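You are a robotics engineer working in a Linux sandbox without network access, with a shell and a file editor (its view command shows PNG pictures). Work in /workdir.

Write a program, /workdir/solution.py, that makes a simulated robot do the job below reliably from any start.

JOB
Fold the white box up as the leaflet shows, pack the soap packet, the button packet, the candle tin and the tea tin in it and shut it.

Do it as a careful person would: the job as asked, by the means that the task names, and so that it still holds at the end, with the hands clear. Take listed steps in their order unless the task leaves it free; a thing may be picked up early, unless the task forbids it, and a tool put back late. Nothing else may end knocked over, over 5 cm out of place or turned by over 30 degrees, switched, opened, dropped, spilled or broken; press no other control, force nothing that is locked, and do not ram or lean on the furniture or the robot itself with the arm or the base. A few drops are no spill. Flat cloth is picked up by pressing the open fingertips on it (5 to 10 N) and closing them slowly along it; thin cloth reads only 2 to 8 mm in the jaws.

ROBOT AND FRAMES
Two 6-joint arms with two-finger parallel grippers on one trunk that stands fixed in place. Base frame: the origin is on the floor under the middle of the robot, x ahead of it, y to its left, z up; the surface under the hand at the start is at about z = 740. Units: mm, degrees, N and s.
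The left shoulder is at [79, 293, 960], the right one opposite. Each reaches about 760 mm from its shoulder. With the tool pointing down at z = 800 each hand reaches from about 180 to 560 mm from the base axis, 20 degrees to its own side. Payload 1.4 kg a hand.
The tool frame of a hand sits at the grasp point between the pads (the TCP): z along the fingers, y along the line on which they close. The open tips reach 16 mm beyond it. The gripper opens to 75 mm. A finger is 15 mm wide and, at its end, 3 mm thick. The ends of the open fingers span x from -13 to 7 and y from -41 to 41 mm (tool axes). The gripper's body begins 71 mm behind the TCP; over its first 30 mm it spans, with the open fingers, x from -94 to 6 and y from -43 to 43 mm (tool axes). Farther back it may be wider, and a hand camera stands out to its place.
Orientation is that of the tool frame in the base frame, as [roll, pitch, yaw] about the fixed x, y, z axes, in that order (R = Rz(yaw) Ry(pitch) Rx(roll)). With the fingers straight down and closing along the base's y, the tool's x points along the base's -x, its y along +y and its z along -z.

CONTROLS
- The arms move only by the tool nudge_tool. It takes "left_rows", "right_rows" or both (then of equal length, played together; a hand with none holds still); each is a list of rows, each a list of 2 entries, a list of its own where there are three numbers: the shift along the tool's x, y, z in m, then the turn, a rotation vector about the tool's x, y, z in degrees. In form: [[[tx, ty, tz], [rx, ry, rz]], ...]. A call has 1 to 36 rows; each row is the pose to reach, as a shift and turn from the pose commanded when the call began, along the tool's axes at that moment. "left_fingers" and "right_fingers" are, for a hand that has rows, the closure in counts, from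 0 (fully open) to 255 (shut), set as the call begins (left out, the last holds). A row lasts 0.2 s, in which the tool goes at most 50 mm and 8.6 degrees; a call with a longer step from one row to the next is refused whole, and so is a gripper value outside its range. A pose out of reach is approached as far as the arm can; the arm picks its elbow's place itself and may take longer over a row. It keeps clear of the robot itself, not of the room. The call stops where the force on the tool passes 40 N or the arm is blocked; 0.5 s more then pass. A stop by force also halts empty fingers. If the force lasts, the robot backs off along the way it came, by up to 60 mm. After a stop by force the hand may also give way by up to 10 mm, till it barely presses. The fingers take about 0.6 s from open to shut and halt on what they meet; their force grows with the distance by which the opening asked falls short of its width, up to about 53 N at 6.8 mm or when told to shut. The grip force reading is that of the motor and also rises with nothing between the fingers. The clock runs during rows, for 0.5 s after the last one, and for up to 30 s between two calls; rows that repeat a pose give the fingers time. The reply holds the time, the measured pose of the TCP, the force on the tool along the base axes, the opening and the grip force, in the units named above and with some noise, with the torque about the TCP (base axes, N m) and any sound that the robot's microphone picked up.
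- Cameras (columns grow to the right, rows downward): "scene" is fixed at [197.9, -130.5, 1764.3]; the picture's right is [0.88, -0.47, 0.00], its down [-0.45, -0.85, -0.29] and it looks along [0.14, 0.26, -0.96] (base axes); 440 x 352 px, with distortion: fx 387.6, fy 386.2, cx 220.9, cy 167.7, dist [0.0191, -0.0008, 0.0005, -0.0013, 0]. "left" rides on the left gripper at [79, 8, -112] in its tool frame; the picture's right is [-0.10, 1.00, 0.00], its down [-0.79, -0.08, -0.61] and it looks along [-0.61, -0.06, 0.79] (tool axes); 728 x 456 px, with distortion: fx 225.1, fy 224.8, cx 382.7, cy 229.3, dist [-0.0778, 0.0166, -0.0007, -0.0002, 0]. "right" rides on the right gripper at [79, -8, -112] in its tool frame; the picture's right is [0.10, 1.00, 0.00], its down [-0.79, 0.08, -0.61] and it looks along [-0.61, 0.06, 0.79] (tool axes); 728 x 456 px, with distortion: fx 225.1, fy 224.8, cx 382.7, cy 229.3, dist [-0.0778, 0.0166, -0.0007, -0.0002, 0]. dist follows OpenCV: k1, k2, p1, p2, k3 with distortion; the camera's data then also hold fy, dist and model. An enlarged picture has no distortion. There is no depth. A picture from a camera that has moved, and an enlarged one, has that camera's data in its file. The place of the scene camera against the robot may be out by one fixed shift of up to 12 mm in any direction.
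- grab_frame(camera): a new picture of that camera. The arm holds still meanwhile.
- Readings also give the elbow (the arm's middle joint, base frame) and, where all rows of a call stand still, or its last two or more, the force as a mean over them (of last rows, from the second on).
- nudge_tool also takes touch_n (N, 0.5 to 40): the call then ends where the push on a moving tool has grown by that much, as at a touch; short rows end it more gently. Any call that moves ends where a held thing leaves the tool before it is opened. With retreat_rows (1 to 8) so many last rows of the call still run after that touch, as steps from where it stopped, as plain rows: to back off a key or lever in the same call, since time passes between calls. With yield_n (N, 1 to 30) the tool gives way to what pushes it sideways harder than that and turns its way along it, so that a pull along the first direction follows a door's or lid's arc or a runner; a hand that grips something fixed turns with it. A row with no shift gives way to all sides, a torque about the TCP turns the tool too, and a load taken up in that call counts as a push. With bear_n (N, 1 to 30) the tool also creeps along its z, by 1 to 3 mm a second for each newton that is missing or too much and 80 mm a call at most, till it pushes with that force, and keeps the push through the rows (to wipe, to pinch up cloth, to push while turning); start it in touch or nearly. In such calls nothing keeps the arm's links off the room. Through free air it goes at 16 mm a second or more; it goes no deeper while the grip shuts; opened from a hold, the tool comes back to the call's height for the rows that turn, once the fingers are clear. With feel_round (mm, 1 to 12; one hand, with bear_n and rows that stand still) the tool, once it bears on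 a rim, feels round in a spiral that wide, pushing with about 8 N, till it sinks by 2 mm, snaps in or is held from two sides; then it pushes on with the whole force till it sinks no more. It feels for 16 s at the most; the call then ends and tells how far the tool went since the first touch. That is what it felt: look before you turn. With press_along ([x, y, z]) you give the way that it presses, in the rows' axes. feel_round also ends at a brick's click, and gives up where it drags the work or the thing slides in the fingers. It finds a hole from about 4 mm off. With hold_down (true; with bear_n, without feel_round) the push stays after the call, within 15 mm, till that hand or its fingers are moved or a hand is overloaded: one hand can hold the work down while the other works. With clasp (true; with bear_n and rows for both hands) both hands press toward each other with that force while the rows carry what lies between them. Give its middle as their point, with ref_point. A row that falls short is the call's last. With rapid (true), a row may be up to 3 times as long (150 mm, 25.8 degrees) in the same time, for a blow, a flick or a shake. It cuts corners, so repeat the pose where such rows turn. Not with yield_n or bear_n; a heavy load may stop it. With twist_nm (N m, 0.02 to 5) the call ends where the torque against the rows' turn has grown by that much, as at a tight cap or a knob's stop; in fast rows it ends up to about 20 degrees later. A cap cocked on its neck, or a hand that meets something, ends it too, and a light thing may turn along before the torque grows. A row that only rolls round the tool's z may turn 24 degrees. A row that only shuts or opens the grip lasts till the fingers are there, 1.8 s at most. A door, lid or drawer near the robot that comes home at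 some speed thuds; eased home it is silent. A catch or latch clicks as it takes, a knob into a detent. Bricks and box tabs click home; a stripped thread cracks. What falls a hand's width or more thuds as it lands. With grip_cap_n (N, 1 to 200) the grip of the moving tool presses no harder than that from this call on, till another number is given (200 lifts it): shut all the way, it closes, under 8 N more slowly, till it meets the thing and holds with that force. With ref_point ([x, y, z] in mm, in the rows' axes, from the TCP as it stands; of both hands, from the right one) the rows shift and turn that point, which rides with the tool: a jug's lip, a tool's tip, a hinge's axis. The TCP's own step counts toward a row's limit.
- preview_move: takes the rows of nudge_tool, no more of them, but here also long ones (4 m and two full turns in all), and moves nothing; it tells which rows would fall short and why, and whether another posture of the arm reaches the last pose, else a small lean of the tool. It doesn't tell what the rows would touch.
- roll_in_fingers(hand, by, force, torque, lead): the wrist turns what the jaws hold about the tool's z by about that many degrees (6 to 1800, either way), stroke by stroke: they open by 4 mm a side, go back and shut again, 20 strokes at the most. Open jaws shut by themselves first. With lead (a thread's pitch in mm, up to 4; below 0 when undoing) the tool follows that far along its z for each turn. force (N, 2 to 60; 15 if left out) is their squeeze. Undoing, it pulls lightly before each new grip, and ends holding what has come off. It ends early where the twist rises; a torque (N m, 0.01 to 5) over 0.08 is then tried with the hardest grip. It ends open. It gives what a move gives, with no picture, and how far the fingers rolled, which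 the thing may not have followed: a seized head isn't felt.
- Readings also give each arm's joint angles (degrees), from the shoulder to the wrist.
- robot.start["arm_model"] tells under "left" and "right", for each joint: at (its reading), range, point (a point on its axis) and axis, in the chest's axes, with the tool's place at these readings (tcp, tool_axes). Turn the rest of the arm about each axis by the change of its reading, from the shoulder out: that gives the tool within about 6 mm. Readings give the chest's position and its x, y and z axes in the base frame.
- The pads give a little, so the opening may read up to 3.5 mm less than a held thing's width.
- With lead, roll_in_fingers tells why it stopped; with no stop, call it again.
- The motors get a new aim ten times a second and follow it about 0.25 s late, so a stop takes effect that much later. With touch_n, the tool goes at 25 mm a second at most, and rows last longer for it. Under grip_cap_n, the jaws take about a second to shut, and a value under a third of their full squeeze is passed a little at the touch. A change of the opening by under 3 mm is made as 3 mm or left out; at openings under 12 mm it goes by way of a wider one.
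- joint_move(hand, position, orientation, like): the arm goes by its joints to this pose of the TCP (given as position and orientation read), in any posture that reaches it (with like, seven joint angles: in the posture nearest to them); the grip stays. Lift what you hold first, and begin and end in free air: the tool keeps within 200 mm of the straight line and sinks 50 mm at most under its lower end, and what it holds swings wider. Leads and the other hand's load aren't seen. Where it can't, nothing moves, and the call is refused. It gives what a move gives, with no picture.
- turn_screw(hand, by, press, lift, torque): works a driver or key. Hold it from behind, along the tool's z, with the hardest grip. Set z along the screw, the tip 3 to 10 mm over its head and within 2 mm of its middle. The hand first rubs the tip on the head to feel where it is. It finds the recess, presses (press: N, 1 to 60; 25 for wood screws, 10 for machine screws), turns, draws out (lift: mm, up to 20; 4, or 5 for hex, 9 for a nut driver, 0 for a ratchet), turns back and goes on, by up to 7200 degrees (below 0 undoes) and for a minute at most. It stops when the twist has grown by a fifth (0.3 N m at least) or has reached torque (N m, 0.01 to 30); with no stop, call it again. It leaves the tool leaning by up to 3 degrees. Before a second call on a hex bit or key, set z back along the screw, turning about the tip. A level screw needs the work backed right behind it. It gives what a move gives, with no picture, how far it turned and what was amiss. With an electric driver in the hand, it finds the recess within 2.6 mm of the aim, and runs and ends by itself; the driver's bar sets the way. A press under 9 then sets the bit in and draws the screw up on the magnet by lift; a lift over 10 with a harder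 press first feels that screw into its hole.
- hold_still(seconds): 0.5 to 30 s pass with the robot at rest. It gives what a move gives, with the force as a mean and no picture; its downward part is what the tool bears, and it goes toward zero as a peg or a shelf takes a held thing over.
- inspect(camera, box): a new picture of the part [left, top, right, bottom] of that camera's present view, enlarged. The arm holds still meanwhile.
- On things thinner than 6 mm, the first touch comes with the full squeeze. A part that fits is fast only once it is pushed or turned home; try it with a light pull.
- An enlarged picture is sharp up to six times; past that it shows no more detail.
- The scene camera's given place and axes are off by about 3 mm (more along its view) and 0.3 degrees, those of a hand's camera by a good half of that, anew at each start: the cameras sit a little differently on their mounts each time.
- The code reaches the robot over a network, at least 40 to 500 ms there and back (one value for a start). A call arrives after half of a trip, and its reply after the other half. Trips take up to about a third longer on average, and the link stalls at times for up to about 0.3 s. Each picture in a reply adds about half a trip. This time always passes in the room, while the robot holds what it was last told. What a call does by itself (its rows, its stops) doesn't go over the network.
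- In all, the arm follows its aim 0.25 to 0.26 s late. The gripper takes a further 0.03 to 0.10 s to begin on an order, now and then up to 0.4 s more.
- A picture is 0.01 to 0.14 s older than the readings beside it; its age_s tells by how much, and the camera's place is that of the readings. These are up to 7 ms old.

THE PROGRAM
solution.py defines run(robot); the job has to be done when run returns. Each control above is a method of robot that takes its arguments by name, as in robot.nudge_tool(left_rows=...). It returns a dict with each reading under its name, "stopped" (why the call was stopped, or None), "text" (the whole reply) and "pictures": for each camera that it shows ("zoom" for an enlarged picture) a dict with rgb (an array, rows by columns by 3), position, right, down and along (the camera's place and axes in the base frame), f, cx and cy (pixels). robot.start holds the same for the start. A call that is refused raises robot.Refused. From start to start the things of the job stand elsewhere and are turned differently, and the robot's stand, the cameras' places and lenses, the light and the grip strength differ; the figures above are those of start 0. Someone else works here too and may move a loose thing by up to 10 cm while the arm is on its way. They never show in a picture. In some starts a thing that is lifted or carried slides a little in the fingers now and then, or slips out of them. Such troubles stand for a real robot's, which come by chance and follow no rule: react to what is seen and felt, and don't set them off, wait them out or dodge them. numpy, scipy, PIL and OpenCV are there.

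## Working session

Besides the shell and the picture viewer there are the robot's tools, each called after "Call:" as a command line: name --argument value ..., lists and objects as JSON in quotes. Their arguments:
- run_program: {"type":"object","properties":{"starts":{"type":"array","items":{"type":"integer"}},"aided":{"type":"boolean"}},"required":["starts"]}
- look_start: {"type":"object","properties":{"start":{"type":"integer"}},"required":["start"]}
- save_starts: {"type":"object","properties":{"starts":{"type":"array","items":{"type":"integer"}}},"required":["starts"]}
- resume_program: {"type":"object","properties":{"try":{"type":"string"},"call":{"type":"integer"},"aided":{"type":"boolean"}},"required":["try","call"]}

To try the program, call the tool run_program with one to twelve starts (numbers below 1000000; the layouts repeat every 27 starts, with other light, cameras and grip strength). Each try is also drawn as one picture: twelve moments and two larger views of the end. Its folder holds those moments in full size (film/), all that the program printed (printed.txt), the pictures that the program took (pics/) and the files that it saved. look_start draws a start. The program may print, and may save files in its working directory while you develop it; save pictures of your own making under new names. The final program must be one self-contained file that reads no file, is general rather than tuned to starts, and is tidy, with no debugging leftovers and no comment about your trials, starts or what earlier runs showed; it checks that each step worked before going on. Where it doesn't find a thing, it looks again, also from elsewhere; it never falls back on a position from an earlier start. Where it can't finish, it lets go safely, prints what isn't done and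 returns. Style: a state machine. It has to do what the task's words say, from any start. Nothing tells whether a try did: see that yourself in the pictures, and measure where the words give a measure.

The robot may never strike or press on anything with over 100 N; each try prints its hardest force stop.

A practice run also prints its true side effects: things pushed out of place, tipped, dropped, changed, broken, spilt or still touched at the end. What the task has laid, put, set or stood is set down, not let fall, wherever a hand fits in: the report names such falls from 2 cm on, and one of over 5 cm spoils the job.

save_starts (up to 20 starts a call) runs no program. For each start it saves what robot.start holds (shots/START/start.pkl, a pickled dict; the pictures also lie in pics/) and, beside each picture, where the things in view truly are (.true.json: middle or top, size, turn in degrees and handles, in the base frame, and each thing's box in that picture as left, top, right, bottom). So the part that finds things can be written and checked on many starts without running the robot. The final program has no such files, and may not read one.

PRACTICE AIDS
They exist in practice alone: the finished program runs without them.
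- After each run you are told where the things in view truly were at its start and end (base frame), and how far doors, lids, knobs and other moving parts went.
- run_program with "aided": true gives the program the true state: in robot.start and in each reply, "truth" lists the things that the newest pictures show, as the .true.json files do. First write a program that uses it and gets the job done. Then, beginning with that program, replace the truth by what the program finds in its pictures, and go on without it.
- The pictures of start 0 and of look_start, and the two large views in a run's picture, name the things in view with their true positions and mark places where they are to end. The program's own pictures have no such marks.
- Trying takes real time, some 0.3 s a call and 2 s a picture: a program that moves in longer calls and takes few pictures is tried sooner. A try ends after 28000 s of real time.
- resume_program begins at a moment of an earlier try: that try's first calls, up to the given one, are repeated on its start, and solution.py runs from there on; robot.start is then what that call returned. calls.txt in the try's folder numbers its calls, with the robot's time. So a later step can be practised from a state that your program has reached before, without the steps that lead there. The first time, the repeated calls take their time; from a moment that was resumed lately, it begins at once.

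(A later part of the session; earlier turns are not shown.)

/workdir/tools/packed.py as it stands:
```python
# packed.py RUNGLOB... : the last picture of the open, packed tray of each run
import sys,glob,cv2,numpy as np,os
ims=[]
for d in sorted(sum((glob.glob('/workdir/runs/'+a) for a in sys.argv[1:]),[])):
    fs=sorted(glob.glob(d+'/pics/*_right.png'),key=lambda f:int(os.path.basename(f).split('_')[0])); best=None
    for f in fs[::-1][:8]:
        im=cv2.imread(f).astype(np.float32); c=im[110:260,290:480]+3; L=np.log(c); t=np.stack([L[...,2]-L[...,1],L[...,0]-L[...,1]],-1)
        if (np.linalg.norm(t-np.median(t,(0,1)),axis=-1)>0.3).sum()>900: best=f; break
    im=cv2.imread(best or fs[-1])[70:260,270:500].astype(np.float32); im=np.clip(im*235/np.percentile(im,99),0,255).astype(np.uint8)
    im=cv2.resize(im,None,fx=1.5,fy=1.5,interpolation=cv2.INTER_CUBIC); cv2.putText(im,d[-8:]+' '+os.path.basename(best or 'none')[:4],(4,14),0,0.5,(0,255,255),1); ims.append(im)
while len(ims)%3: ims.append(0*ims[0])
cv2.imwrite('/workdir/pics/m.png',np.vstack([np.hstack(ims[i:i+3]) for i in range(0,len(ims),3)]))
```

View /workdir/pics/m.png

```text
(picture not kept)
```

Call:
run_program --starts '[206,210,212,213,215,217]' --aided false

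```text
start 206: the program ran to its end; ended at 1152 s after 1161 calls; force stops 0; side effects: none; picture: runs/076_start206/film.png
truly, at the start (base frame, mm): white box middle [439.0, -12.0, 741.0], turned -72.0 degrees; soap packet middle [350.0, 175.0, 749.0], turned 51.0 degrees; white box inside top [440.0, -11.0, 743.0], turned -72.0 degrees; button packet middle [610.0, -249.0, 749.0], turned -32.0 degrees; candle tin middle [487.0, 206.0, 750.0], turned -116.0 degrees; tea tin middle [493.0, -269.0, 750.0], turned -54.0 degrees; white box left front ear middle [311.0, 72.0, 741.0], turned to -0.0 degrees (shut 90.0, open 0.0); white box left side middle [401.0, 102.0, 741.0], turned to 0.0 degrees (shut 90.0, open 0.0); white box front wall middle [351.0, -41.0, 741.0], turned to -0.0 degrees (shut 90.0, open 0.0); white box wall top middle [325.0, -50.0, 741.0], turned to -0.0 degrees (shut 90.0, open 0.0); white box left back ear middle [489.0, 131.0, 741.0], turned to 0.0 degrees (shut 90.0, open 0.0); white box inner wall middle [300.0, -58.0, 741.0], turned to -0.0 degrees (shut 90.0, open 0.0); white box back wall middle [527.0, 17.0, 741.0], turned to -0.0 degrees (shut 90.0, open 0.0); white box left lid wing middle [578.0, 150.0, 741.0], turned to 0.0 degrees (shut 90.0, open 0.0); orange t-shirt middle [531.0, -531.0, 766.0], its own corners (two of the hem, then the upper outer ends) [[551.0, -531.0, 741.0], [495.0, -493.0, 741.0], [460.0, -469.0, 745.0], [622.0, -569.0, 741.0]], the middle of its top edge [482.0, -427.0, 741.0], 24% lying open; white box right front ear middle [386.0, -156.0, 741.0], turned to -0.0 degrees (shut 90.0, open 0.0)
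truly, at the end (base frame, mm): white box middle [332.0, -60.0, 741.0], turned -1.0 degrees; soap packet middle [362.0, 206.0, 749.0], turned -1.0 degrees; white box inside top [332.0, -58.0, 743.0], turned -1.0 degrees; button packet middle [610.0, -249.0, 749.0], turned -32.0 degrees; candle tin middle [515.0, 297.0, 750.0], turned -115.0 degrees; tea tin middle [493.0, -269.0, 750.0], turned -54.0 degrees; white box lid flap middle [337.0, 153.0, 863.0], turned to 51.2 degrees (shut 90.0, open 0.0); white box lid middle [335.0, 100.0, 807.0], turned to -0.9 degrees (shut 90.0, open 0.0); white box right lid wing middle [426.0, 90.0, 823.0], turned to 94.4 degrees (shut 90.0, open 0.0); white box left lid wing middle [243.0, 94.0, 823.0], turned to 89.8 degrees (shut 90.0, open 0.0); white box back wall middle [334.0, 29.0, 756.0], turned to 36.3 degrees (shut 90.0, open 0.0); white box wall top middle [331.0, -126.0, 789.0], turned to 90.5 degrees (shut 90.0, open 0.0); white box front wall middle [330.0, -129.0, 765.0], turned to 89.4 degrees (shut 90.0, open 0.0); white box right back ear middle [404.0, 4.0, 765.0], turned to 92.3 degrees (shut 90.0, open 0.0); white box left back ear middle [263.0, 7.0, 765.0], turned to 91.8 degrees (shut 90.0, open 0.0); white box right side middle [429.0, -62.0, 765.0], turned to 89.5 degrees (shut 90.0, open 0.0)
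truly, parts that move: white box left front ear turns from 90 (shut) to 0 (open) degrees: -0 at the start, -0 to 145.7 on the way, 89.6 at the end; white box left side turns from 90 (shut) to 0 (open) degrees: 0 at the start, 0 to 133.4 on the way, 89.2 at the end; white box front wall turns from 90 (shut) to 0 (open) degrees: -0 at the start, -0.1 to 95.7 on the way, 89.4 at the end; white box wall top turns from 90 (shut) to 0 (open) degrees: -0 at the start, -0 to 97.6 on the way, 90.5 at the end; white box left back ear turns from 90 (shut) to 0 (open) degrees: 0 at the start, 0 to 162.2 on the way, 91.8 at the end; white box inner wall turns from 90 (shut) to 0 (open) degrees: -0 at the start, -0 to 110.5 on the way, 88.6 at the end; white box back wall turns from 90 (shut) to 0 (open) degrees: -0 at the start, -0.7 to 90.3 on the way, 36.3 at the end; white box left lid wing turns from 90 (shut) to 0 (open) degrees: 0 at the start, 0 to 152 on the way, 89.8 at the end
Trouble while trying to fold the sides up: the candle tin is no longer under the hand
Trouble while trying to pack the things: stopped in row 17 (left hand): the held thing left the tool; the commanded pose is now the measured one
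Trouble while trying to pack the things: the soap packet is no longer under the hand
Trouble while trying to pack the things: the soap packet is no longer under the hand
Trouble while trying to pack the things: the soap packet is no longer under the hand
Trouble while trying to pack the things: the soap packet is no longer under the hand
Trouble while trying to pack the things: the soap packet is no longer under the hand
Trouble while trying to pack the things: the soap packet is no longer under the hand
Trouble while trying to pack the things: the soap packet is no longer under the hand
Trouble while trying to pack the things: the soap packet is no longer under the hand
Not done: pack the things; shut the box

start 210: the program ran to its end; ended at 1383 s after 1146 calls; force stops 0; side effects: none; picture: runs/076_start210/film.png
truly, at the start (base frame, mm): white box middle [425.0, 83.0, 741.0], turned -96.0 degrees; soap packet middle [514.0, 372.0, 749.0], turned 163.0 degrees; white box inside top [426.0, 83.0, 743.0], turned -96.0 degrees; button packet middle [319.0, -167.0, 749.0], turned 169.0 degrees; candle tin middle [324.0, 272.0, 750.0], turned -165.0 degrees; tea tin middle [491.0, -163.0, 750.0], turned -113.0 degrees; white box left front ear middle [343.0, 213.0, 741.0], turned to -0.0 degrees (shut 90.0, open 0.0); white box right front ear middle [317.0, -26.0, 741.0], turned to -0.0 degrees (shut 90.0, open 0.0); white box right side middle [412.0, -36.0, 741.0], turned to 0.0 degrees (shut 90.0, open 0.0); white box left side middle [437.0, 203.0, 741.0], turned to 0.0 degrees (shut 90.0, open 0.0); white box wall top middle [306.0, 96.0, 741.0], turned to -0.0 degrees (shut 90.0, open 0.0); white box inner wall middle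 [279.0, 99.0, 741.0], turned to -0.0 degrees (shut 90.0, open 0.0); white box front wall middle [332.0, 93.0, 741.0], turned to -0.0 degrees (shut 90.0, open 0.0); white box right back ear middle [503.0, -46.0, 741.0], turned to 0.0 degrees (shut 90.0, open 0.0); white box left back ear middle [529.0, 192.0, 741.0], turned to 0.0 degrees (shut 90.0, open 0.0); white box back wall middle [517.0, 73.0, 741.0], turned to -0.0 degrees (shut 90.0, open 0.0)
truly, at the end (base frame, mm): white box middle [315.0, -64.0, 741.0], turned -2.0 degrees; white box inside top [316.0, -63.0, 743.0], turned -2.0 degrees; white box wall top middle [313.0, -130.0, 788.0], turned to 91.1 degrees (shut 90.0, open 0.0); white box front wall middle [313.0, -134.0, 765.0], turned to 89.4 degrees (shut 90.0, open 0.0); white box inner wall middle [314.0, -126.0, 765.0], turned to 88.1 degrees (shut 90.0, open 0.0); white box lid flap middle [314.0, -122.0, 769.0], turned to 86.9 degrees (shut 90.0, open 0.0); white box left front ear middle [246.0, -128.0, 765.0], turned to 89.6 degrees (shut 90.0, open 0.0); orange t-shirt middle [482.0, -431.0, 766.0], its own corners (two of the hem, then the upper outer ends) [[501.0, -431.0, 741.0], [445.0, -392.0, 741.0], [410.0, -369.0, 745.0], [572.0, -469.0, 741.0]], the middle of its top edge [432.0, -327.0, 741.0], 24% lying open; white box lid middle [316.0, -57.0, 789.0], turned to 92.6 degrees (shut 90.0, open 0.0); white box right side middle [412.0, -67.0, 765.0], turned to 89.7 degrees (shut 90.0, open 0.0); white box left lid wing middle [224.0, -57.0, 771.0], turned to 92.4 degrees (shut 90.0, open 0.0); white box left side middle [219.0, -61.0, 765.0], turned to 89.3 degrees (shut 90.0, open 0.0); white box back wall middle [318.0, 6.0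, 765.0], turned to 87.3 degrees (shut 90.0, open 0.0); white box left back ear middle [247.0, 4.0, 765.0], turned to 89.4 degrees (shut 90.0, open 0.0)
truly, parts that move: white box left front ear turns from 90 (shut) to 0 (open) degrees: -0 at the start, -1.4 to 144.5 on the way, 89.6 at the end; white box right front ear turns from 90 (shut) to 0 (open) degrees: -0 at the start, -1.3 to 146.2 on the way, 89.6 at the end; white box right side turns from 90 (shut) to 0 (open) degrees: 0 at the start, 0 to 134.9 on the way, 89.7 at the end; white box left side turns from 90 (shut) to 0 (open) degrees: 0 at the start, 0 to 135 on the way, 89.3 at the end; white box wall top turns from 90 (shut) to 0 (open) degrees: -0 at the start, -0 to 97.6 on the way, 91.1 at the end; white box inner wall turns from 90 (shut) to 0 (open) degrees: -0 at the start, -0 to 109 on the way, 88.1 at the end; white box front wall turns from 90 (shut) to 0 (open) degrees: -0 at the start, -0 to 97.2 on the way, 89.4 at the end; white box right back ear turns from 90 (shut) to 0 (open) degrees: 0 at the start, -1.2 to 162.6 on the way, 89.4 at the end
The box is folded, packed and shut.

start 212: the program ran to its end; ended at 1232 s after 1153 calls; force stops 0; side effects: none; picture: runs/076_start212/film.png
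truly, at the start (base frame, mm): white box middle [431.0, -16.0, 741.0], turned -70.0 degrees; soap packet middle [328.0, 165.0, 749.0], turned 167.0 degrees; white box inside top [433.0, -16.0, 743.0], turned -70.0 degrees; button packet middle [389.0, -288.0, 749.0], turned 86.0 degrees; candle tin middle [412.0, 185.0, 750.0], turned -94.0 degrees; tea tin middle [581.0, -221.0, 750.0], turned -29.0 degrees; white box right front ear middle [382.0, -161.0, 741.0], turned to -0.0 degrees (shut 90.0, open 0.0); white box right side middle [471.0, -129.0, 741.0], turned to 0.0 degrees (shut 90.0, open 0.0); white box wall top middle [318.0, -56.0, 741.0], turned to -0.0 degrees (shut 90.0, open 0.0); white box inner wall middle [293.0, -65.0, 741.0], turned to -0.0 degrees (shut 90.0, open 0.0); white box front wall middle [344.0, -47.0, 741.0], turned to -0.0 degrees (shut 90.0, open 0.0); white box left front ear middle [301.0, 65.0, 741.0], turned to -0.0 degrees (shut 90.0, open 0.0); white box left side middle [391.0, 97.0, 741.0], turned to 0.0 degrees (shut 90.0, open 0.0); white box right back ear middle [558.0, -98.0, 741.0], turned to 0.0 degrees (shut 90.0, open 0.0); white box back wall middle [519.0, 15.0, 741.0], turned to -0.0 degrees (shut 90.0, open 0.0); white box left back ear middle [478.0, 128.0, 741.0], turned to 0.0 degrees (shut 90.0, open 0.0)
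truly, at the end (base frame, mm): white box inside top [337.0, -68.0, 743.0], turned -1.0 degrees; white box wall top middle [336.0, -135.0, 788.0], turned to 91.0 degrees (shut 90.0, open 0.0); white box front wall middle [336.0, -139.0, 765.0], turned to 89.4 degrees (shut 90.0, open 0.0); white box inner wall middle [336.0, -132.0, 765.0], turned to 88.1 degrees (shut 90.0, open 0.0); white box lid flap middle [336.0, -127.0, 769.0], turned to 86.8 degrees (shut 90.0, open 0.0); white box left front ear middle [268.0, -134.0, 765.0], turned to 89.6 degrees (shut 90.0, open 0.0); white box lid middle [337.0, -62.0, 788.0], turned to 92.7 degrees (shut 90.0, open 0.0); white box left lid wing middle [246.0, -64.0, 771.0], turned to 94.5 degrees (shut 90.0, open 0.0); white box left side middle [240.0, -68.0, 765.0], turned to 89.3 degrees (shut 90.0, open 0.0); white box right side middle [434.0, -71.0, 765.0], turned to 89.3 degrees (shut 90.0, open 0.0); white box back wall middle [338.0, 1.0, 765.0], turned to 87.3 degrees (shut 90.0, open 0.0); white box left back ear middle [268.0, -2.0, 765.0], turned to 89.4 degrees (shut 90.0, open 0.0); orange t-shirt middle [531.0, -581.0, 766.0], its own corners (two of the hem, then the upper outer ends) [[551.0, -581.0, 741.0], [495.0, -543.0, 741.0], [460.0, -519.0, 745.0], [622.0, -619.0, 741.0]], the middle of its top edge [482.0, -477.0, 741.0], 24% lying open
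truly, parts that move: white box right front ear turns from 90 (shut) to 0 (open) degrees: -0 at the start, -1.3 to 146.9 on the way, 89.6 at the end; white box right side turns from 90 (shut) to 0 (open) degrees: 0 at the start, 0 to 134.9 on the way, 89.3 at the end; white box wall top turns from 90 (shut) to 0 (open) degrees: -0 at the start, -0 to 97.9 on the way, 91 at the end; white box inner wall turns from 90 (shut) to 0 (open) degrees: -0 at the start, -0 to 109.4 on the way, 88.1 at the end; white box front wall turns from 90 (shut) to 0 (open) degrees: -0 at the start, -0 to 96.3 on the way, 89.4 at the end; white box left front ear turns from 90 (shut) to 0 (open) degrees: -0 at the start, -2.3 to 148.1 on the way, 89.6 at the end; white box left side turns from 90 (shut) to 0 (open) degrees: 0 at the start, 0 to 135.5 on the way, 89.3 at the end; white box right back ear turns from 90 (shut) to 0 (open) degrees: 0 at the start, -1.2 to 161.4 on the way, 89.4 at the end
The box is folded, packed and shut.

start 213: the program ran to its end; ended at 1327 s after 1193 calls; force stops 0; side effects: none; picture: runs/076_start213/film.png
truly, at the start (base frame, mm): white box middle [405.0, 40.0, 741.0], turned -88.0 degrees; soap packet middle [387.0, 275.0, 749.0], turned -165.0 degrees; white box inside top [407.0, 40.0, 743.0], turned -88.0 degrees; button packet middle [433.0, -152.0, 749.0], turned -4.0 degrees; candle tin middle [621.0, 322.0, 750.0], turned -149.0 degrees; tea tin middle [300.0, -233.0, 750.0], turned 158.0 degrees; white box right front ear middle [314.0, -83.0, 741.0], turned to -0.0 degrees (shut 90.0, open 0.0); white box right side middle [409.0, -80.0, 741.0], turned to 0.0 degrees (shut 90.0, open 0.0); white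 box front wall middle [312.0, 37.0, 741.0], turned to -0.0 degrees (shut 90.0, open 0.0); white box wall top middle [285.0, 36.0, 741.0], turned to -0.0 degrees (shut 90.0, open 0.0); white box inner wall middle [259.0, 35.0, 741.0], turned to -0.0 degrees (shut 90.0, open 0.0); white box left front ear middle [306.0, 157.0, 741.0], turned to -0.0 degrees (shut 90.0, open 0.0); white box right back ear middle [501.0, -77.0, 741.0], turned to 0.0 degrees (shut 90.0, open 0.0); white box left side middle [401.0, 160.0, 741.0], turned to 0.0 degrees (shut 90.0, open 0.0); white box back wall middle [498.0, 43.0, 741.0], turned to -0.0 degrees (shut 90.0, open 0.0); white box left back ear middle [493.0, 163.0, 741.0], turned to 0.0 degrees (shut 90.0, open 0.0)
truly, at the end (base frame, mm): white box middle [318.0, -63.0, 741.0], turned 0.0 degrees; white box inside top [318.0, -61.0, 743.0], turned 0.0 degrees; white box wall top middle [319.0, -129.0, 788.0], turned to 91.1 degrees (shut 90.0, open 0.0); white box front wall middle [319.0, -132.0, 765.0], turned to 89.4 degrees (shut 90.0, open 0.0); white box inner wall middle [319.0, -125.0, 765.0], turned to 88.1 degrees (shut 90.0, open 0.0); white box lid flap middle [319.0, -121.0, 769.0], turned to 86.9 degrees (shut 90.0, open 0.0); white box left front ear middle [251.0, -129.0, 765.0], turned to 89.6 degrees (shut 90.0, open 0.0); white box lid middle [318.0, -56.0, 789.0], turned to 92.6 degrees (shut 90.0, open 0.0); white box left lid wing middle [227.0, -59.0, 771.0], turned to 90.9 degrees (shut 90.0, open 0.0); white box left side middle [222.0, -63.0, 765.0], turned to 89.3 degrees (shut 90.0, open 0.0); orange t-shirt middle [481.0, -481.0, 766.0], its own corners (two of the hem, then the upper outer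 ends) [[501.0, -481.0, 741.0], [445.0, -443.0, 741.0], [410.0, -419.0, 745.0], [572.0, -519.0, 741.0]], the middle of its top edge [432.0, -377.0, 741.0], 24% lying open; white box right side middle [415.0, -62.0, 765.0], turned to 89.7 degrees (shut 90.0, open 0.0); white box back wall middle [318.0, 7.0, 765.0], turned to 87.3 degrees (shut 90.0, open 0.0); white box left back ear middle [248.0, 3.0, 765.0], turned to 89.4 degrees (shut 90.0, open 0.0)
truly, parts that move: white box right front ear turns from 90 (shut) to 0 (open) degrees: -0 at the start, -1.4 to 145.9 on the way, 89.6 at the end; white box right side turns from 90 (shut) to 0 (open) degrees: 0 at the start, 0 to 135 on the way, 89.7 at the end; white box front wall turns from 90 (shut) to 0 (open) degrees: -0 at the start, -0 to 94.8 on the way, 89.4 at the end; white box wall top turns from 90 (shut) to 0 (open) degrees: -0 at the start, -0 to 97.3 on the way, 91.1 at the end; white box inner wall turns from 90 (shut) to 0 (open) degrees: -0 at the start, -0 to 109.9 on the way, 88.1 at the end; white box left front ear turns from 90 (shut) to 0 (open) degrees: -0 at the start, -1.2 to 146.2 on the way, 89.6 at the end; white box right back ear turns from 90 (shut) to 0 (open) degrees: 0 at the start, -1.4 to 160.1 on the way, 89.4 at the end; white box left side turns from 90 (shut) to 0 (open) degrees: 0 at the start, 0 to 134.8 on the way, 89.3 at the end
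Trouble while trying to fold the sides up: the button packet is no longer under the hand
The box is folded, packed and shut.

start 215: the program ran to its end; ended at 1165 s after 1183 calls; force stops 0; side effects: none; picture: runs/076_start215/film.png
truly, at the start (base frame, mm): white box middle [326.0, 10.0, 741.0], turned -80.0 degrees; soap packet middle [598.0, 195.0, 749.0], turned -70.0 degrees; white box inside top [328.0, 10.0, 743.0], turned -80.0 degrees; button packet middle [275.0, -295.0, 749.0], turned 79.0 degrees; candle tin middle [365.0, 243.0, 750.0], turned -125.0 degrees; tea tin middle [433.0, -218.0, 750.0], turned -41.0 degrees; white box left side middle [304.0, 128.0, 741.0], turned to 0.0 degrees (shut 90.0, open 0.0); white box left back ear middle [395.0, 145.0, 741.0], turned to 0.0 degrees (shut 90.0, open 0.0); white box left front ear middle [211.0, 111.0, 741.0], turned to -0.0 degrees (shut 90.0, open 0.0); white box right side middle [347.0, -108.0, 741.0], turned to 0.0 degrees (shut 90.0, open 0.0); white box right front ear middle [254.0, -125.0, 741.0], turned to -0.0 degrees (shut 90.0, open 0.0); white box back wall middle [417.0, 27.0, 741.0], turned to -0.0 degrees (shut 90.0, open 0.0); white box front wall middle [235.0, -7.0, 741.0], turned to -0.0 degrees (shut 90.0, open 0.0); white box wall top middle [208.0, -11.0, 741.0], turned to -0.0 degrees (shut 90.0, open 0.0); white box left lid wing middle [486.0, 151.0, 741.0], turned to 0.0 degrees (shut 90.0, open 0.0); white box right back ear middle [438.0, -91.0, 741.0], turned to 0.0 degrees (shut 90.0, open 0.0)
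truly, at the end (base frame, mm): white box inside top [325.0, -70.0, 743.0], turned -2.0 degrees; white box wall top middle [322.0, -138.0, 788.0], turned to 90.9 degrees (shut 90.0, open 0.0); white box front wall middle [322.0, -141.0, 765.0], turned to 89.4 degrees (shut 90.0, open 0.0); white box inner wall middle [323.0, -134.0, 765.0], turned to 88.3 degrees (shut 90.0, open 0.0); white box lid flap middle [323.0, -129.0, 769.0], turned to 86.8 degrees (shut 90.0, open 0.0); white box left front ear middle [255.0, -135.0, 765.0], turned to 89.6 degrees (shut 90.0, open 0.0); white box lid middle [325.0, -64.0, 788.0], turned to 92.8 degrees (shut 90.0, open 0.0); white box right lid wing middle [416.0, -70.0, 771.0], turned to 91.2 degrees (shut 90.0, open 0.0); white box right side middle [421.0, -75.0, 765.0], turned to 89.5 degrees (shut 90.0, open 0.0); white box left lid wing middle [233.0, -64.0, 771.0], turned to 91.0 degrees (shut 90.0, open 0.0); white box left side middle [228.0, -68.0, 765.0], turned to 89.3 degrees (shut 90.0, open 0.0); orange t-shirt middle [431.0, -531.0, 766.0], its own corners (two of the hem, then the upper outer ends) [[451.0, -531.0, 741.0], [395.0, -493.0, 741.0], [360.0, -469.0, 745.0], [522.0, -569.0, 741.0]], the middle of its top edge [382.0, -427.0, 741.0], 24% lying open; white box back wall middle [327.0, -1.0, 765.0], turned to 87.3 degrees (shut 90.0, open 0.0); white box left back ear middle [256.0, -3.0, 765.0], turned to 89.4 degrees (shut 90.0, open 0.0)
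truly, parts that move: white box left side turns from 90 (shut) to 0 (open) degrees: 0 at the start, 0 to 135.1 on the way, 89.3 at the end; white box left back ear turns from 90 (shut) to 0 (open) degrees: 0 at the start, -1.6 to 159 on the way, 89.4 at the end; white box left front ear turns from 90 (shut) to 0 (open) degrees: -0 at the start, -1.6 to 143.7 on the way, 89.6 at the end; white box right side turns from 90 (shut) to 0 (open) degrees: 0 at the start, 0 to 134.3 on the way, 89.5 at the end; white box right front ear turns from 90 (shut) to 0 (open) degrees: -0 at the start, -0.4 to 145.3 on the way, 89.6 at the end; white box back wall turns from 90 (shut) to 0 (open) degrees: -0 at the start, -0.7 to 90.6 on the way, 87.3 at the end; white box front wall turns from 90 (shut) to 0 (open) degrees: -0 at the start, -0 to 95.7 on the way, 89.4 at the end; white box wall top turns from 90 (shut) to 0 (open) degrees: -0 at the start, -0 to 97.6 on the way, 90.9 at the end
Trouble while trying to raise the lid: stopped in row 2 (right hand): the held thing left the tool; the commanded pose is now the measured one
The box is folded, packed and shut.

start 217: the program ran to its end; ended at 1393 s after 1195 calls; force stops 0; side effects: none; picture: runs/076_start217/film.png
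truly, at the start (base frame, mm): white box middle [459.0, -25.0, 741.0], turned 140.0 degrees; soap packet middle [450.0, 264.0, 749.0], turned -66.0 degrees; white box inside top [458.0, -26.0, 743.0], turned 140.0 degrees; button packet middle [474.0, -300.0, 749.0], turned -106.0 degrees; candle tin middle [302.0, 283.0, 750.0], turned 88.0 degrees; tea tin middle [233.0, -318.0, 750.0], turned -123.0 degrees; white box right side middle [367.0, 52.0, 741.0], turned to 0.0 degrees (shut 90.0, open 0.0); white box right front ear middle [428.0, 125.0, 741.0], turned to -0.0 degrees (shut 90.0, open 0.0); white box right back ear middle [308.0, -19.0, 741.0], turned to 0.0 degrees (shut 90.0, open 0.0); white box lid flap middle [290.0, -227.0, 741.0], turned to 0.0 degrees (shut 90.0, open 0.0); white box lid middle [344.0, -163.0, 741.0], turned to -0.0 degrees (shut 90.0, open 0.0); white box right lid wing middle [258.0, -95.0, 741.0], turned to 0.0 degrees (shut 90.0, open 0.0); white box back wall middle [400.0, -96.0, 741.0], turned to -0.0 degrees (shut 90.0, open 0.0); white box front wall middle [519.0, 46.0, 741.0], turned to -0.0 degrees (shut 90.0, open 0.0); white box left lid wing middle [426.0, -236.0, 741.0], turned to 0.0 degrees (shut 90.0, open 0.0); white box wall top middle [536.0, 67.0, 741.0], turned to -0.0 degrees (shut 90.0, open 0.0)
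truly, at the end (base frame, mm): white box middle [322.0, -61.0, 741.0], turned -1.0 degrees; white box inside top [322.0, -60.0, 743.0], turned -1.0 degrees; white box wall top middle [321.0, -127.0, 789.0], turned to 90.4 degrees (shut 90.0, open 0.0); white box front wall middle [320.0, -131.0, 765.0], turned to 89.4 degrees (shut 90.0, open 0.0); white box inner wall middle [321.0, -124.0, 765.0], turned to 88.7 degrees (shut 90.0, open 0.0); white box lid flap middle [321.0, -119.0, 769.0], turned to 86.7 degrees (shut 90.0, open 0.0); white box left front ear middle [253.0, -126.0, 765.0], turned to 89.6 degrees (shut 90.0, open 0.0); white box lid middle [322.0, -54.0, 788.0], turned to 92.8 degrees (shut 90.0, open 0.0); white box right side middle [419.0, -64.0, 765.0], turned to 89.5 degrees (shut 90.0, open 0.0); white box left lid wing middle [232.0, -55.0, 771.0], turned to 95.1 degrees (shut 90.0, open 0.0); white box left side middle [225.0, -59.0, 765.0], turned to 89.2 degrees (shut 90.0, open 0.0); white box back wall middle [324.0, 9.0, 765.0], turned to 87.3 degrees (shut 90.0, open 0.0); white box left back ear middle [253.0, 6.0, 765.0], turned to 89.4 degrees (shut 90.0, open 0.0); orange t-shirt middle [431.0, -581.0, 766.0], its own corners (two of the hem, then the upper outer ends) [[451.0, -581.0, 741.0], [395.0, -543.0, 741.0], [360.0, -519.0, 745.0], [522.0, -619.0, 741.0]], the middle of its top edge [382.0, -477.0, 741.0], 24% lying open
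truly, parts that move: white box right side turns from 90 (shut) to 0 (open) degrees: 0 at the start, 0 to 135.2 on the way, 89.5 at the end; white box right front ear turns from 90 (shut) to 0 (open) degrees: -0 at the start, -1.8 to 144.9 on the way, 89.6 at the end; white box right back ear turns from 90 (shut) to 0 (open) degrees: 0 at the start, -1.8 to 159.8 on the way, 89.4 at the end; white box lid flap turns from 90 (shut) to 0 (open) degrees: 0 at the start, 0 to 107.2 on the way, 86.7 at the end; white box lid turns from 90 (shut) to 0 (open) degrees: -0 at the start, -1.1 to 92.9 on the way, 92.8 at the end; white box right lid wing turns from 90 (shut) to 0 (open) degrees: 0 at the start, 0 to 159.8 on the way, 94.4 at the end; white box back wall turns from 90 (shut) to 0 (open) degrees: -0 at the start, -0.8 to 90.5 on the way, 87.3 at the end; white box front wall turns from 90 (shut) to 0 (open) degrees: -0 at the start, -0 to 94.4 on the way, 89.4 at the end
Trouble while trying to fold the sides up: the soap packet is no longer under the hand
The box is folded, packed and shut.
```

```bash
cd /workdir
ls runs/076_start206/pics | grep png | sed 's/.png//' | sort -n | awk -F_ '$1>940 && $1<1060' | tr '\n' ' '; python3 - <<'EOF'
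import glob,os,cv2,numpy as np
fs=sorted(glob.glob('/workdir/runs/076_start206/pics/*_left.png'),key=lambda f:int(os.path.basename(f).split('_')[0]))[-3:]
ims=[]
for f in fs:
    im=cv2.imread(f)[60:330,210:560].astype(np.float32); im=np.clip(im*235/np.percentile(im,99),0,255).astype(np.uint8); cv2.putText(im,os.path.basename(f),(4,14),0,0.5,(0,255,255),1); ims.append(im)
cv2.imwrite('/workdir/pics/m.png',np.hstack(ims))
EOF
```

```text
976_left 977_right 981_left 982_right 985_left 986_right 991_left 994_left 997_left 1013_left 1014_right 1019_left 1022_left 1025_left 1037_left 1038_right 1043_left 1046_left 1049_left 
```

View /workdir/pics/m.png

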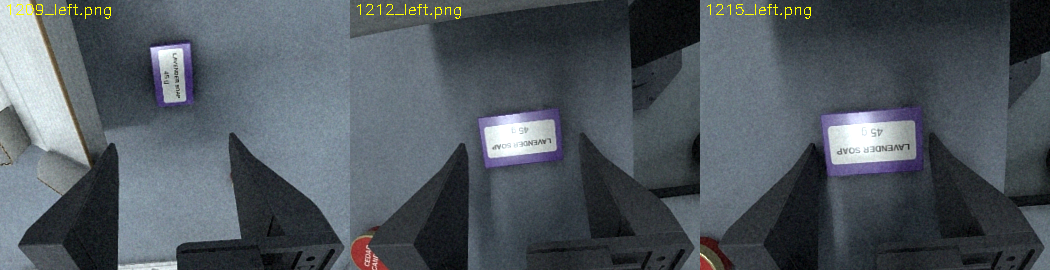

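```bash
cd /workdir && cmp solution.py old/final_075.py && wc -l solution.py && ls runs | tail -15 && python3 tools/packed.py '076_*'
```

```text
1994 solution.py
073_start205
074_start200
074_start201
075_start218
075_start219
075_start220
075_start221
075_start223
075_start225
076_start206
076_start210
076_start212
076_start213
076_start215
076_start217
```

```bash
cd /workdir && cat src/scene.py
```

```text
# ---------------------------------------------------------------- looking and getting about

def sight(distance):
    """The point of the tool that lies so far along the part of its camera's view that the fingers leave free."""
    return np.array([79 - 0.25 * distance, 0, -112 + 0.968 * distance])


class Scene:
    """What is known of the box, the things and the table; the looks that keep it up to date; and ways through the air."""

    # place over the table, lean and yaw of the left hand, in which it looks at the flat blank to learn its arm's errors
    SURVEY = [((390, 110, 150), (0, 10), 0), ((340, 130, 70), (-10, 35), -45), ((500, 90, 70), (-25, 25), 20),
              ((470, 120, 110), (0, 15), -60), ((340, 80, 60), (-25, 20), 10), ((410, 100, 60), (10, 20), -10)]
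    LOOKS = [(305, 20, 0.66), (350, 10, 0.6), (325, 34, 0.5)]       # distance, outward lean, share of edges that must fit

    def __init__(self, rig):
        self.rig, self.arms, self.tracker = rig, rig.arms, Tracker(rig)
        self.things, self.table = things_to_pack(), None
        self.views = [self.tracker.view(hand, rig.robot.start['pictures'][hand]) for hand in HANDS]
        self.choices = []                           # what the creases may have done since the last look

    @property
    def box(self):
        return self.tracker.box

    def obstacles(self, without):
        """Points on everything that a hand must not run into."""
        points = [self.box.edges()] if self.box else [np.zeros((1, 3))]
        if self.table:
            points.append(MAP[::2, ::2][self.table.taken[::2, ::2]] + 45 * Z)
        for thing in self.things:
            if thing is not without and thing.place is not None:
                points.append(MAP[paint(np.zeros(MAP.shape[:2], np.uint8), thing.corners()) > 0] + thing.size[2] * Z)
        return np.concatenate(points)

    def rise(self, T, gap, points, beside, below):
        """How far a hand has to rise from a pose to stay clear of the points, by so much beside and below it."""
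        parts = gripper_parts(gap) + bracket_parts() + [np.array([[-32, -gap / 2, 0], [32, gap / 2, 16]])] * (below > 0)
        low, high = np.array([(part.min(0), part.max(0)) for part in parts]).transpose(1, 0, 2)
        low, high = low - [beside, beside, np.inf], high + [beside, beside, below]
        points = points[np.linalg.norm(points - T[:3, 3], axis=1) < 260]
        for height in range(0, 200, 8):
            local = apply(inverse(raised(T, height)), points)[:, None]
            if not ((local > low) & (local < high)).all(2).any():
                break
        return height

    def fly(self, goals, without=None, **options):
        """Move hands to their goals, over whatever lies on the way."""
        points, paths = self.obstacles(without), {}
        for hand, goal in goals.items():
            arm, d = self.arms[hand], difference(goal, self.arms[hand].aim)
            steps = int(max(np.linalg.norm(d[:3]) / 28, np.linalg.norm(d[3:]) / 7)) + 1
            way = [blend(arm.aim, goal, k / steps) for k in range(steps + 1)]
            gap = max(arm.gap, options.get('gaps', {}).get(hand, 0))
            heights = np.pad([self.rise(T, gap, points, 14, 22) for T in way], 1)
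            paths[hand] = [raised(T, heights[k:k + 3].max()) for k, T in enumerate(way)] + way[-1:]
        self.rig.move(paths, **options)

    def park(self, *hands):
        self.fly({hand: tool((320, SIDE[hand] * 290, TABLE + 160), (0, SIDE[hand] * 10)) for hand in hands})

    def watch(self, targets, distance, outward, yaw=0.0):
        """Let each of some hands take a picture of its target."""
        def viewpoints(hand):
            for lean, nearer in product(range(0, -50, -8), (0, 30)):
                yield tool(targets[hand], (lean, SIDE[hand] * outward), SIDE[hand] * yaw, sight(distance - nearer))

        self.fly({hand: first(T for T in viewpoints(hand) if self.arms[hand].reaches([T])) for hand in targets}, dwell=1)
        self.views = [self.tracker.view(hand, self.rig.picture(hand)) for hand in targets]
        return self.views

    def notice(self, views):
        """Note where the views show the things that are still to be packed; gives those that they show."""
        shown = []
        for thing in self.things:
            sightings = [] if thing.packed else list(filter(None, (thing.seek(view, self.tracker.tints[view.hand]) for view in views)))
            if sightings:
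                _, thing.place, thing.yaw = min(sightings, key=lambda sighting: sighting[0])
                shown.append(thing)
        return shown

    def shown(self, things, points):
        """For each of the latest views, how many pixels within the hull of some points have the colour of one of these things."""
        return [sum(thing.shows_within(view, self.tracker.tints[view.hand], points) for thing in things) for view in self.views]

    def survey(self):
        """Find the flat blank, learn the arms' errors from its edges, and map the table."""
        tracker, views, prior = self.tracker, list(self.views), self.tracker.save()
        tracker.tints = {view.hand: table_tint(view) for view in views}
        apparent = find_blank(views)
        tracker.box = apparent[0]
        if tracker.fit(views, (12, 7, 4, 3, 2), apparent) < 0.5:
            tracker.restore(prior)
            self.watch({hand: np.array([400, SIDE[hand] * 60, TABLE]) for hand in HANDS}, 340, 15)
            raise Failure('the flat box is not in sight')
        middle = self.box.point(56, 0)
        offset = np.array([np.clip(middle[0] - 423, -60, 10), np.clip(middle[1], -70, 70), TABLE])
        for p, (forward, outward), yaw in self.SURVEY:
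            self.fly({hand: tool(offset + np.multiply(p, [1, s, 1]), (forward, s * outward), s * yaw) for hand, s in SIDE.items()},
                     dwell=1)
            views += [tracker.view(hand, self.rig.picture(hand)) for hand in HANDS]
            tracker.fit(views[-2:], (16, 10, 6, 4, 3, 2))
        views += self.watch({hand: np.array([400, SIDE[hand] * 330, TABLE]) for hand in HANDS}, 340, -10, 30)
        tracker.spread = prior[1].copy()
        if tracker.fit(views, (3, 2, 2)) < 0.6:
            tracker.restore(prior)
            raise Failure('the pictures of the flat box do not agree')
        self.table = Table(views, self.tracker.tints, self.box, self.notice(views))

    def look(self, u=20.0):
        """Look at the box, about the point u of its middle line, and bring its model up to date."""
        known, higher = self.tracker.save(), max(self.box.edges()[:, 2].max() - TABLE - 100, 0)
        for distance, outward, enough in self.LOOKS:
            target = self.box.point(u, 0)
            views = self.watch({hand: target + SIDE[hand] * 50 * Y for hand in HANDS}, distance + higher, outward)
            for far in (False, True):
                if self.tracker.follow(views, self.choices, far) > enough:
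                    self.choices = []
                    self.notice(views)
                    return
                self.tracker.restore(known)
        raise Failure('the box is not as expected')

    def locate(self, thing):
        """Look at a thing from close by, and search the table for it if it is not where it was."""
        places = [np.array([x, y, TABLE]) for x, y in product((270, 420, 570), (-380, -200, 0, 200, 380))]
        if thing.place is not None:
            places = [thing.place] + sorted(places, key=lambda p: np.linalg.norm(p - thing.place))
        for place in places:
            hand = 'left' if place[1] > 0 else 'right'
            self.park(OTHER[hand])
            if thing in self.notice(self.watch({hand: place}, 260 if place is places[0] else 320, 0)):
                if np.linalg.norm(thing.place - place) < 60 or thing in self.notice(self.watch({hand: thing.place}, 260, 0)):
                    return
        raise Failure(f'the {thing.name} is not in sight')


# ---------------------------------------------------------------- carrying things

class Porter:
    """Picks the things up and sets them down."""

    OPENING, HEIGHT = 70.0, 6.0         # of the fingers before they grip, and of their ends over the thing's foot

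    def __init__(self, scene):
        self.scene, self.rig, self.arms = scene, scene.rig, scene.arms
        self.load = None                # the hand that holds a thing, the thing, and the hand's pose in the thing's frame

    def grips(self, thing, hand, upright):
        """Poses of a hand, in the thing's frame, in which it can take the thing where it lies; the best come first."""
        arm, points = self.arms[hand], self.scene.obstacles(thing)
        way = thing.place - arm.points[1]
        natural = np.degrees(np.arctan2(way[1], way[0])) / 2 - thing.yaw
        turns = range(0, 360, 20) if thing.is_round else (0, 180) if upright else (0, 180, 90, 270)
        for lean, yaw in sorted(product((0,) if upright else (0, -12, -24, -34, 12, 24), turns), key=lambda option: (
                2 * abs(option[0]) + abs(wrap(option[1] - natural)) / 3 + 100 * (not thing.is_round and option[1] % 180 > 0))):
            grip = pose(np.zeros(3), turn(yaw * Z)) @ tool(self.HEIGHT * Z, (lean, 0))
            T = thing.frame @ grip
            if arm.reaches([raised(T, 60), T]) and not self.scene.rise(T, self.OPENING, points, 3, 0):
                yield grip

    def pick(self, thing, hand, grip):
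        """Take a thing, once the camera has shown it between the fingers."""
        scene, arm, T = self.scene, self.arms[hand], thing.frame @ grip
        width = abs(grip[:2, 1]) @ thing.size[:2] if not thing.is_round else thing.size[0]
        scene.fly({hand: raised(T, 34)}, thing, gaps={hand: 75 if width > 50 else self.OPENING}, grip_cap_n=200, dwell=1)
        for height in (34, 0):
            place, yaw = thing.place, thing.yaw
            if thing not in scene.notice([scene.tracker.view(hand, self.rig.picture(hand))]):
                raise Failure(f'the {thing.name} is no longer under the hand')
            turned = 0.0 if thing.is_round else wrap(2 * (thing.yaw - yaw)) / 2
            thing.yaw = yaw + turned
            if np.linalg.norm(thing.place - place) > (14 if height else 7) or abs(turned) > 15:
                raise Failure(f'the {thing.name} has moved')
            T = thing.frame @ grip
            trailing = np.clip(arm.aim - arm.place, -6, 6)[:3, 3] * [1, 1, 0]
            self.rig.move({hand: [pose(trailing) @ raised(T, w) for w in (height, 0)]}, speed=50, dwell=1)
        grip = inverse(thing.frame) @ arm.place
        if abs(self.rig.grip(hand, 0, 12) - width + 1.5) > 4.5:
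            raise Failure(f'the {thing.name} is not well between the fingers')
        self.load = hand, thing, pose(-(apply(grip, TIP) @ grip[:3, 1]) * grip[:3, 1]) @ grip

    def put(self, frame):
        """Carry the load to a place, and set it down."""
        hand, thing, grip = self.load
        arm, T = self.arms[hand], frame @ grip
        gap, start = arm.gap, raised(arm.aim, 32)
        self.rig.move({hand: start}, speed=80)
        self.scene.fly({hand: raised(T, 32)}, thing, speed=120, dwell=1)
        trailing = np.clip(arm.aim - arm.place, -6, 6)[:3, 3] * [1, 1, 0]
        if abs(arm.gap - gap) > 4:
            raise Failure(f'the {thing.name} has slipped')
        self.rig.move({hand: [pose(trailing) @ raised(T, w) for w in (28, 8)]}, speed=60)
        self.rig.move({hand: pose(trailing) @ T}, speed=25, dwell=2, pushes={hand: (-2.0 * Z, TIP)})
        if (arm.place - T)[2, 3] > 7:
            raise Failure(f'the {thing.name} does not come down')
        self.load, thing.place, thing.yaw = None, frame[:3, 3], turn_of(frame)[2]
        self.rig.move({hand: pose(trailing) @ T})
        self.rig.grip(hand, gap + 8)
        self.rig.move({hand: raised(arm.aim, 60)}, speed=80)

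    def give_back(self):
        """Set a load down where it was taken, unless it has left the fingers."""
        if self.load:
            hand, thing, _ = self.load
            try:
                if self.arms[hand].gap > 30:
                    self.put(thing.frame)
            finally:
                self.load = None

    def free_places(self, thing, busy):
        """Places for a thing, the best first: out of the way of the work and of all else, in easy reach, and near."""
        table, cells = self.scene.table, busy | self.scene.table.taken | ~self.scene.table.seen
        for other in self.scene.things:
            if other is not thing and other.place is not None:
                cells = cells | (np.linalg.norm(MAP - other.place, axis=-1) < 42)
        easy = (np.hypot(MAP[..., 0] - 60, np.abs(MAP[..., 1]) - 300) < 445) & (np.abs(MAP[..., 1]) < 470)
        easy &= (MAP[..., 0] > max(table.front + 50, 265)) & (MAP[..., 1] * thing.place[1] >= 0)
        merit = np.minimum(distance_to(cells), 58) - 0.04 * np.linalg.norm(MAP - thing.place, axis=-1)
        return MAP[easy][np.argsort(-merit[easy])[:40:4]]

    def put_aside(self, thing, busy):
        """Move a thing to a free place."""
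        self.scene.locate(thing)
        hand = 'left' if thing.place[1] > 0 else 'right'
        options = ((grip, pose(place, turn(yaw * Z))) for grip in self.grips(thing, hand, False)
                   for place in self.free_places(thing, busy) for yaw in self.yaws(thing, grip))
        grip, frame = first((grip, frame) for grip, frame in options
                            if self.arms[hand].reaches([raised(frame @ grip, 60), frame @ grip]))
        self.pick(thing, hand, grip)
        self.put(frame)

    @staticmethod
    def yaws(thing, grip):
        """Yaws of a thing that leave its long side along x, or a round one in the hand that closes along y."""
        held = np.degrees(np.arctan2(-grip[0, 1], grip[1, 1]))
        return [-held] if thing.is_round else sorted((0, 180), key=lambda yaw: abs(wrap(yaw + held)))
```

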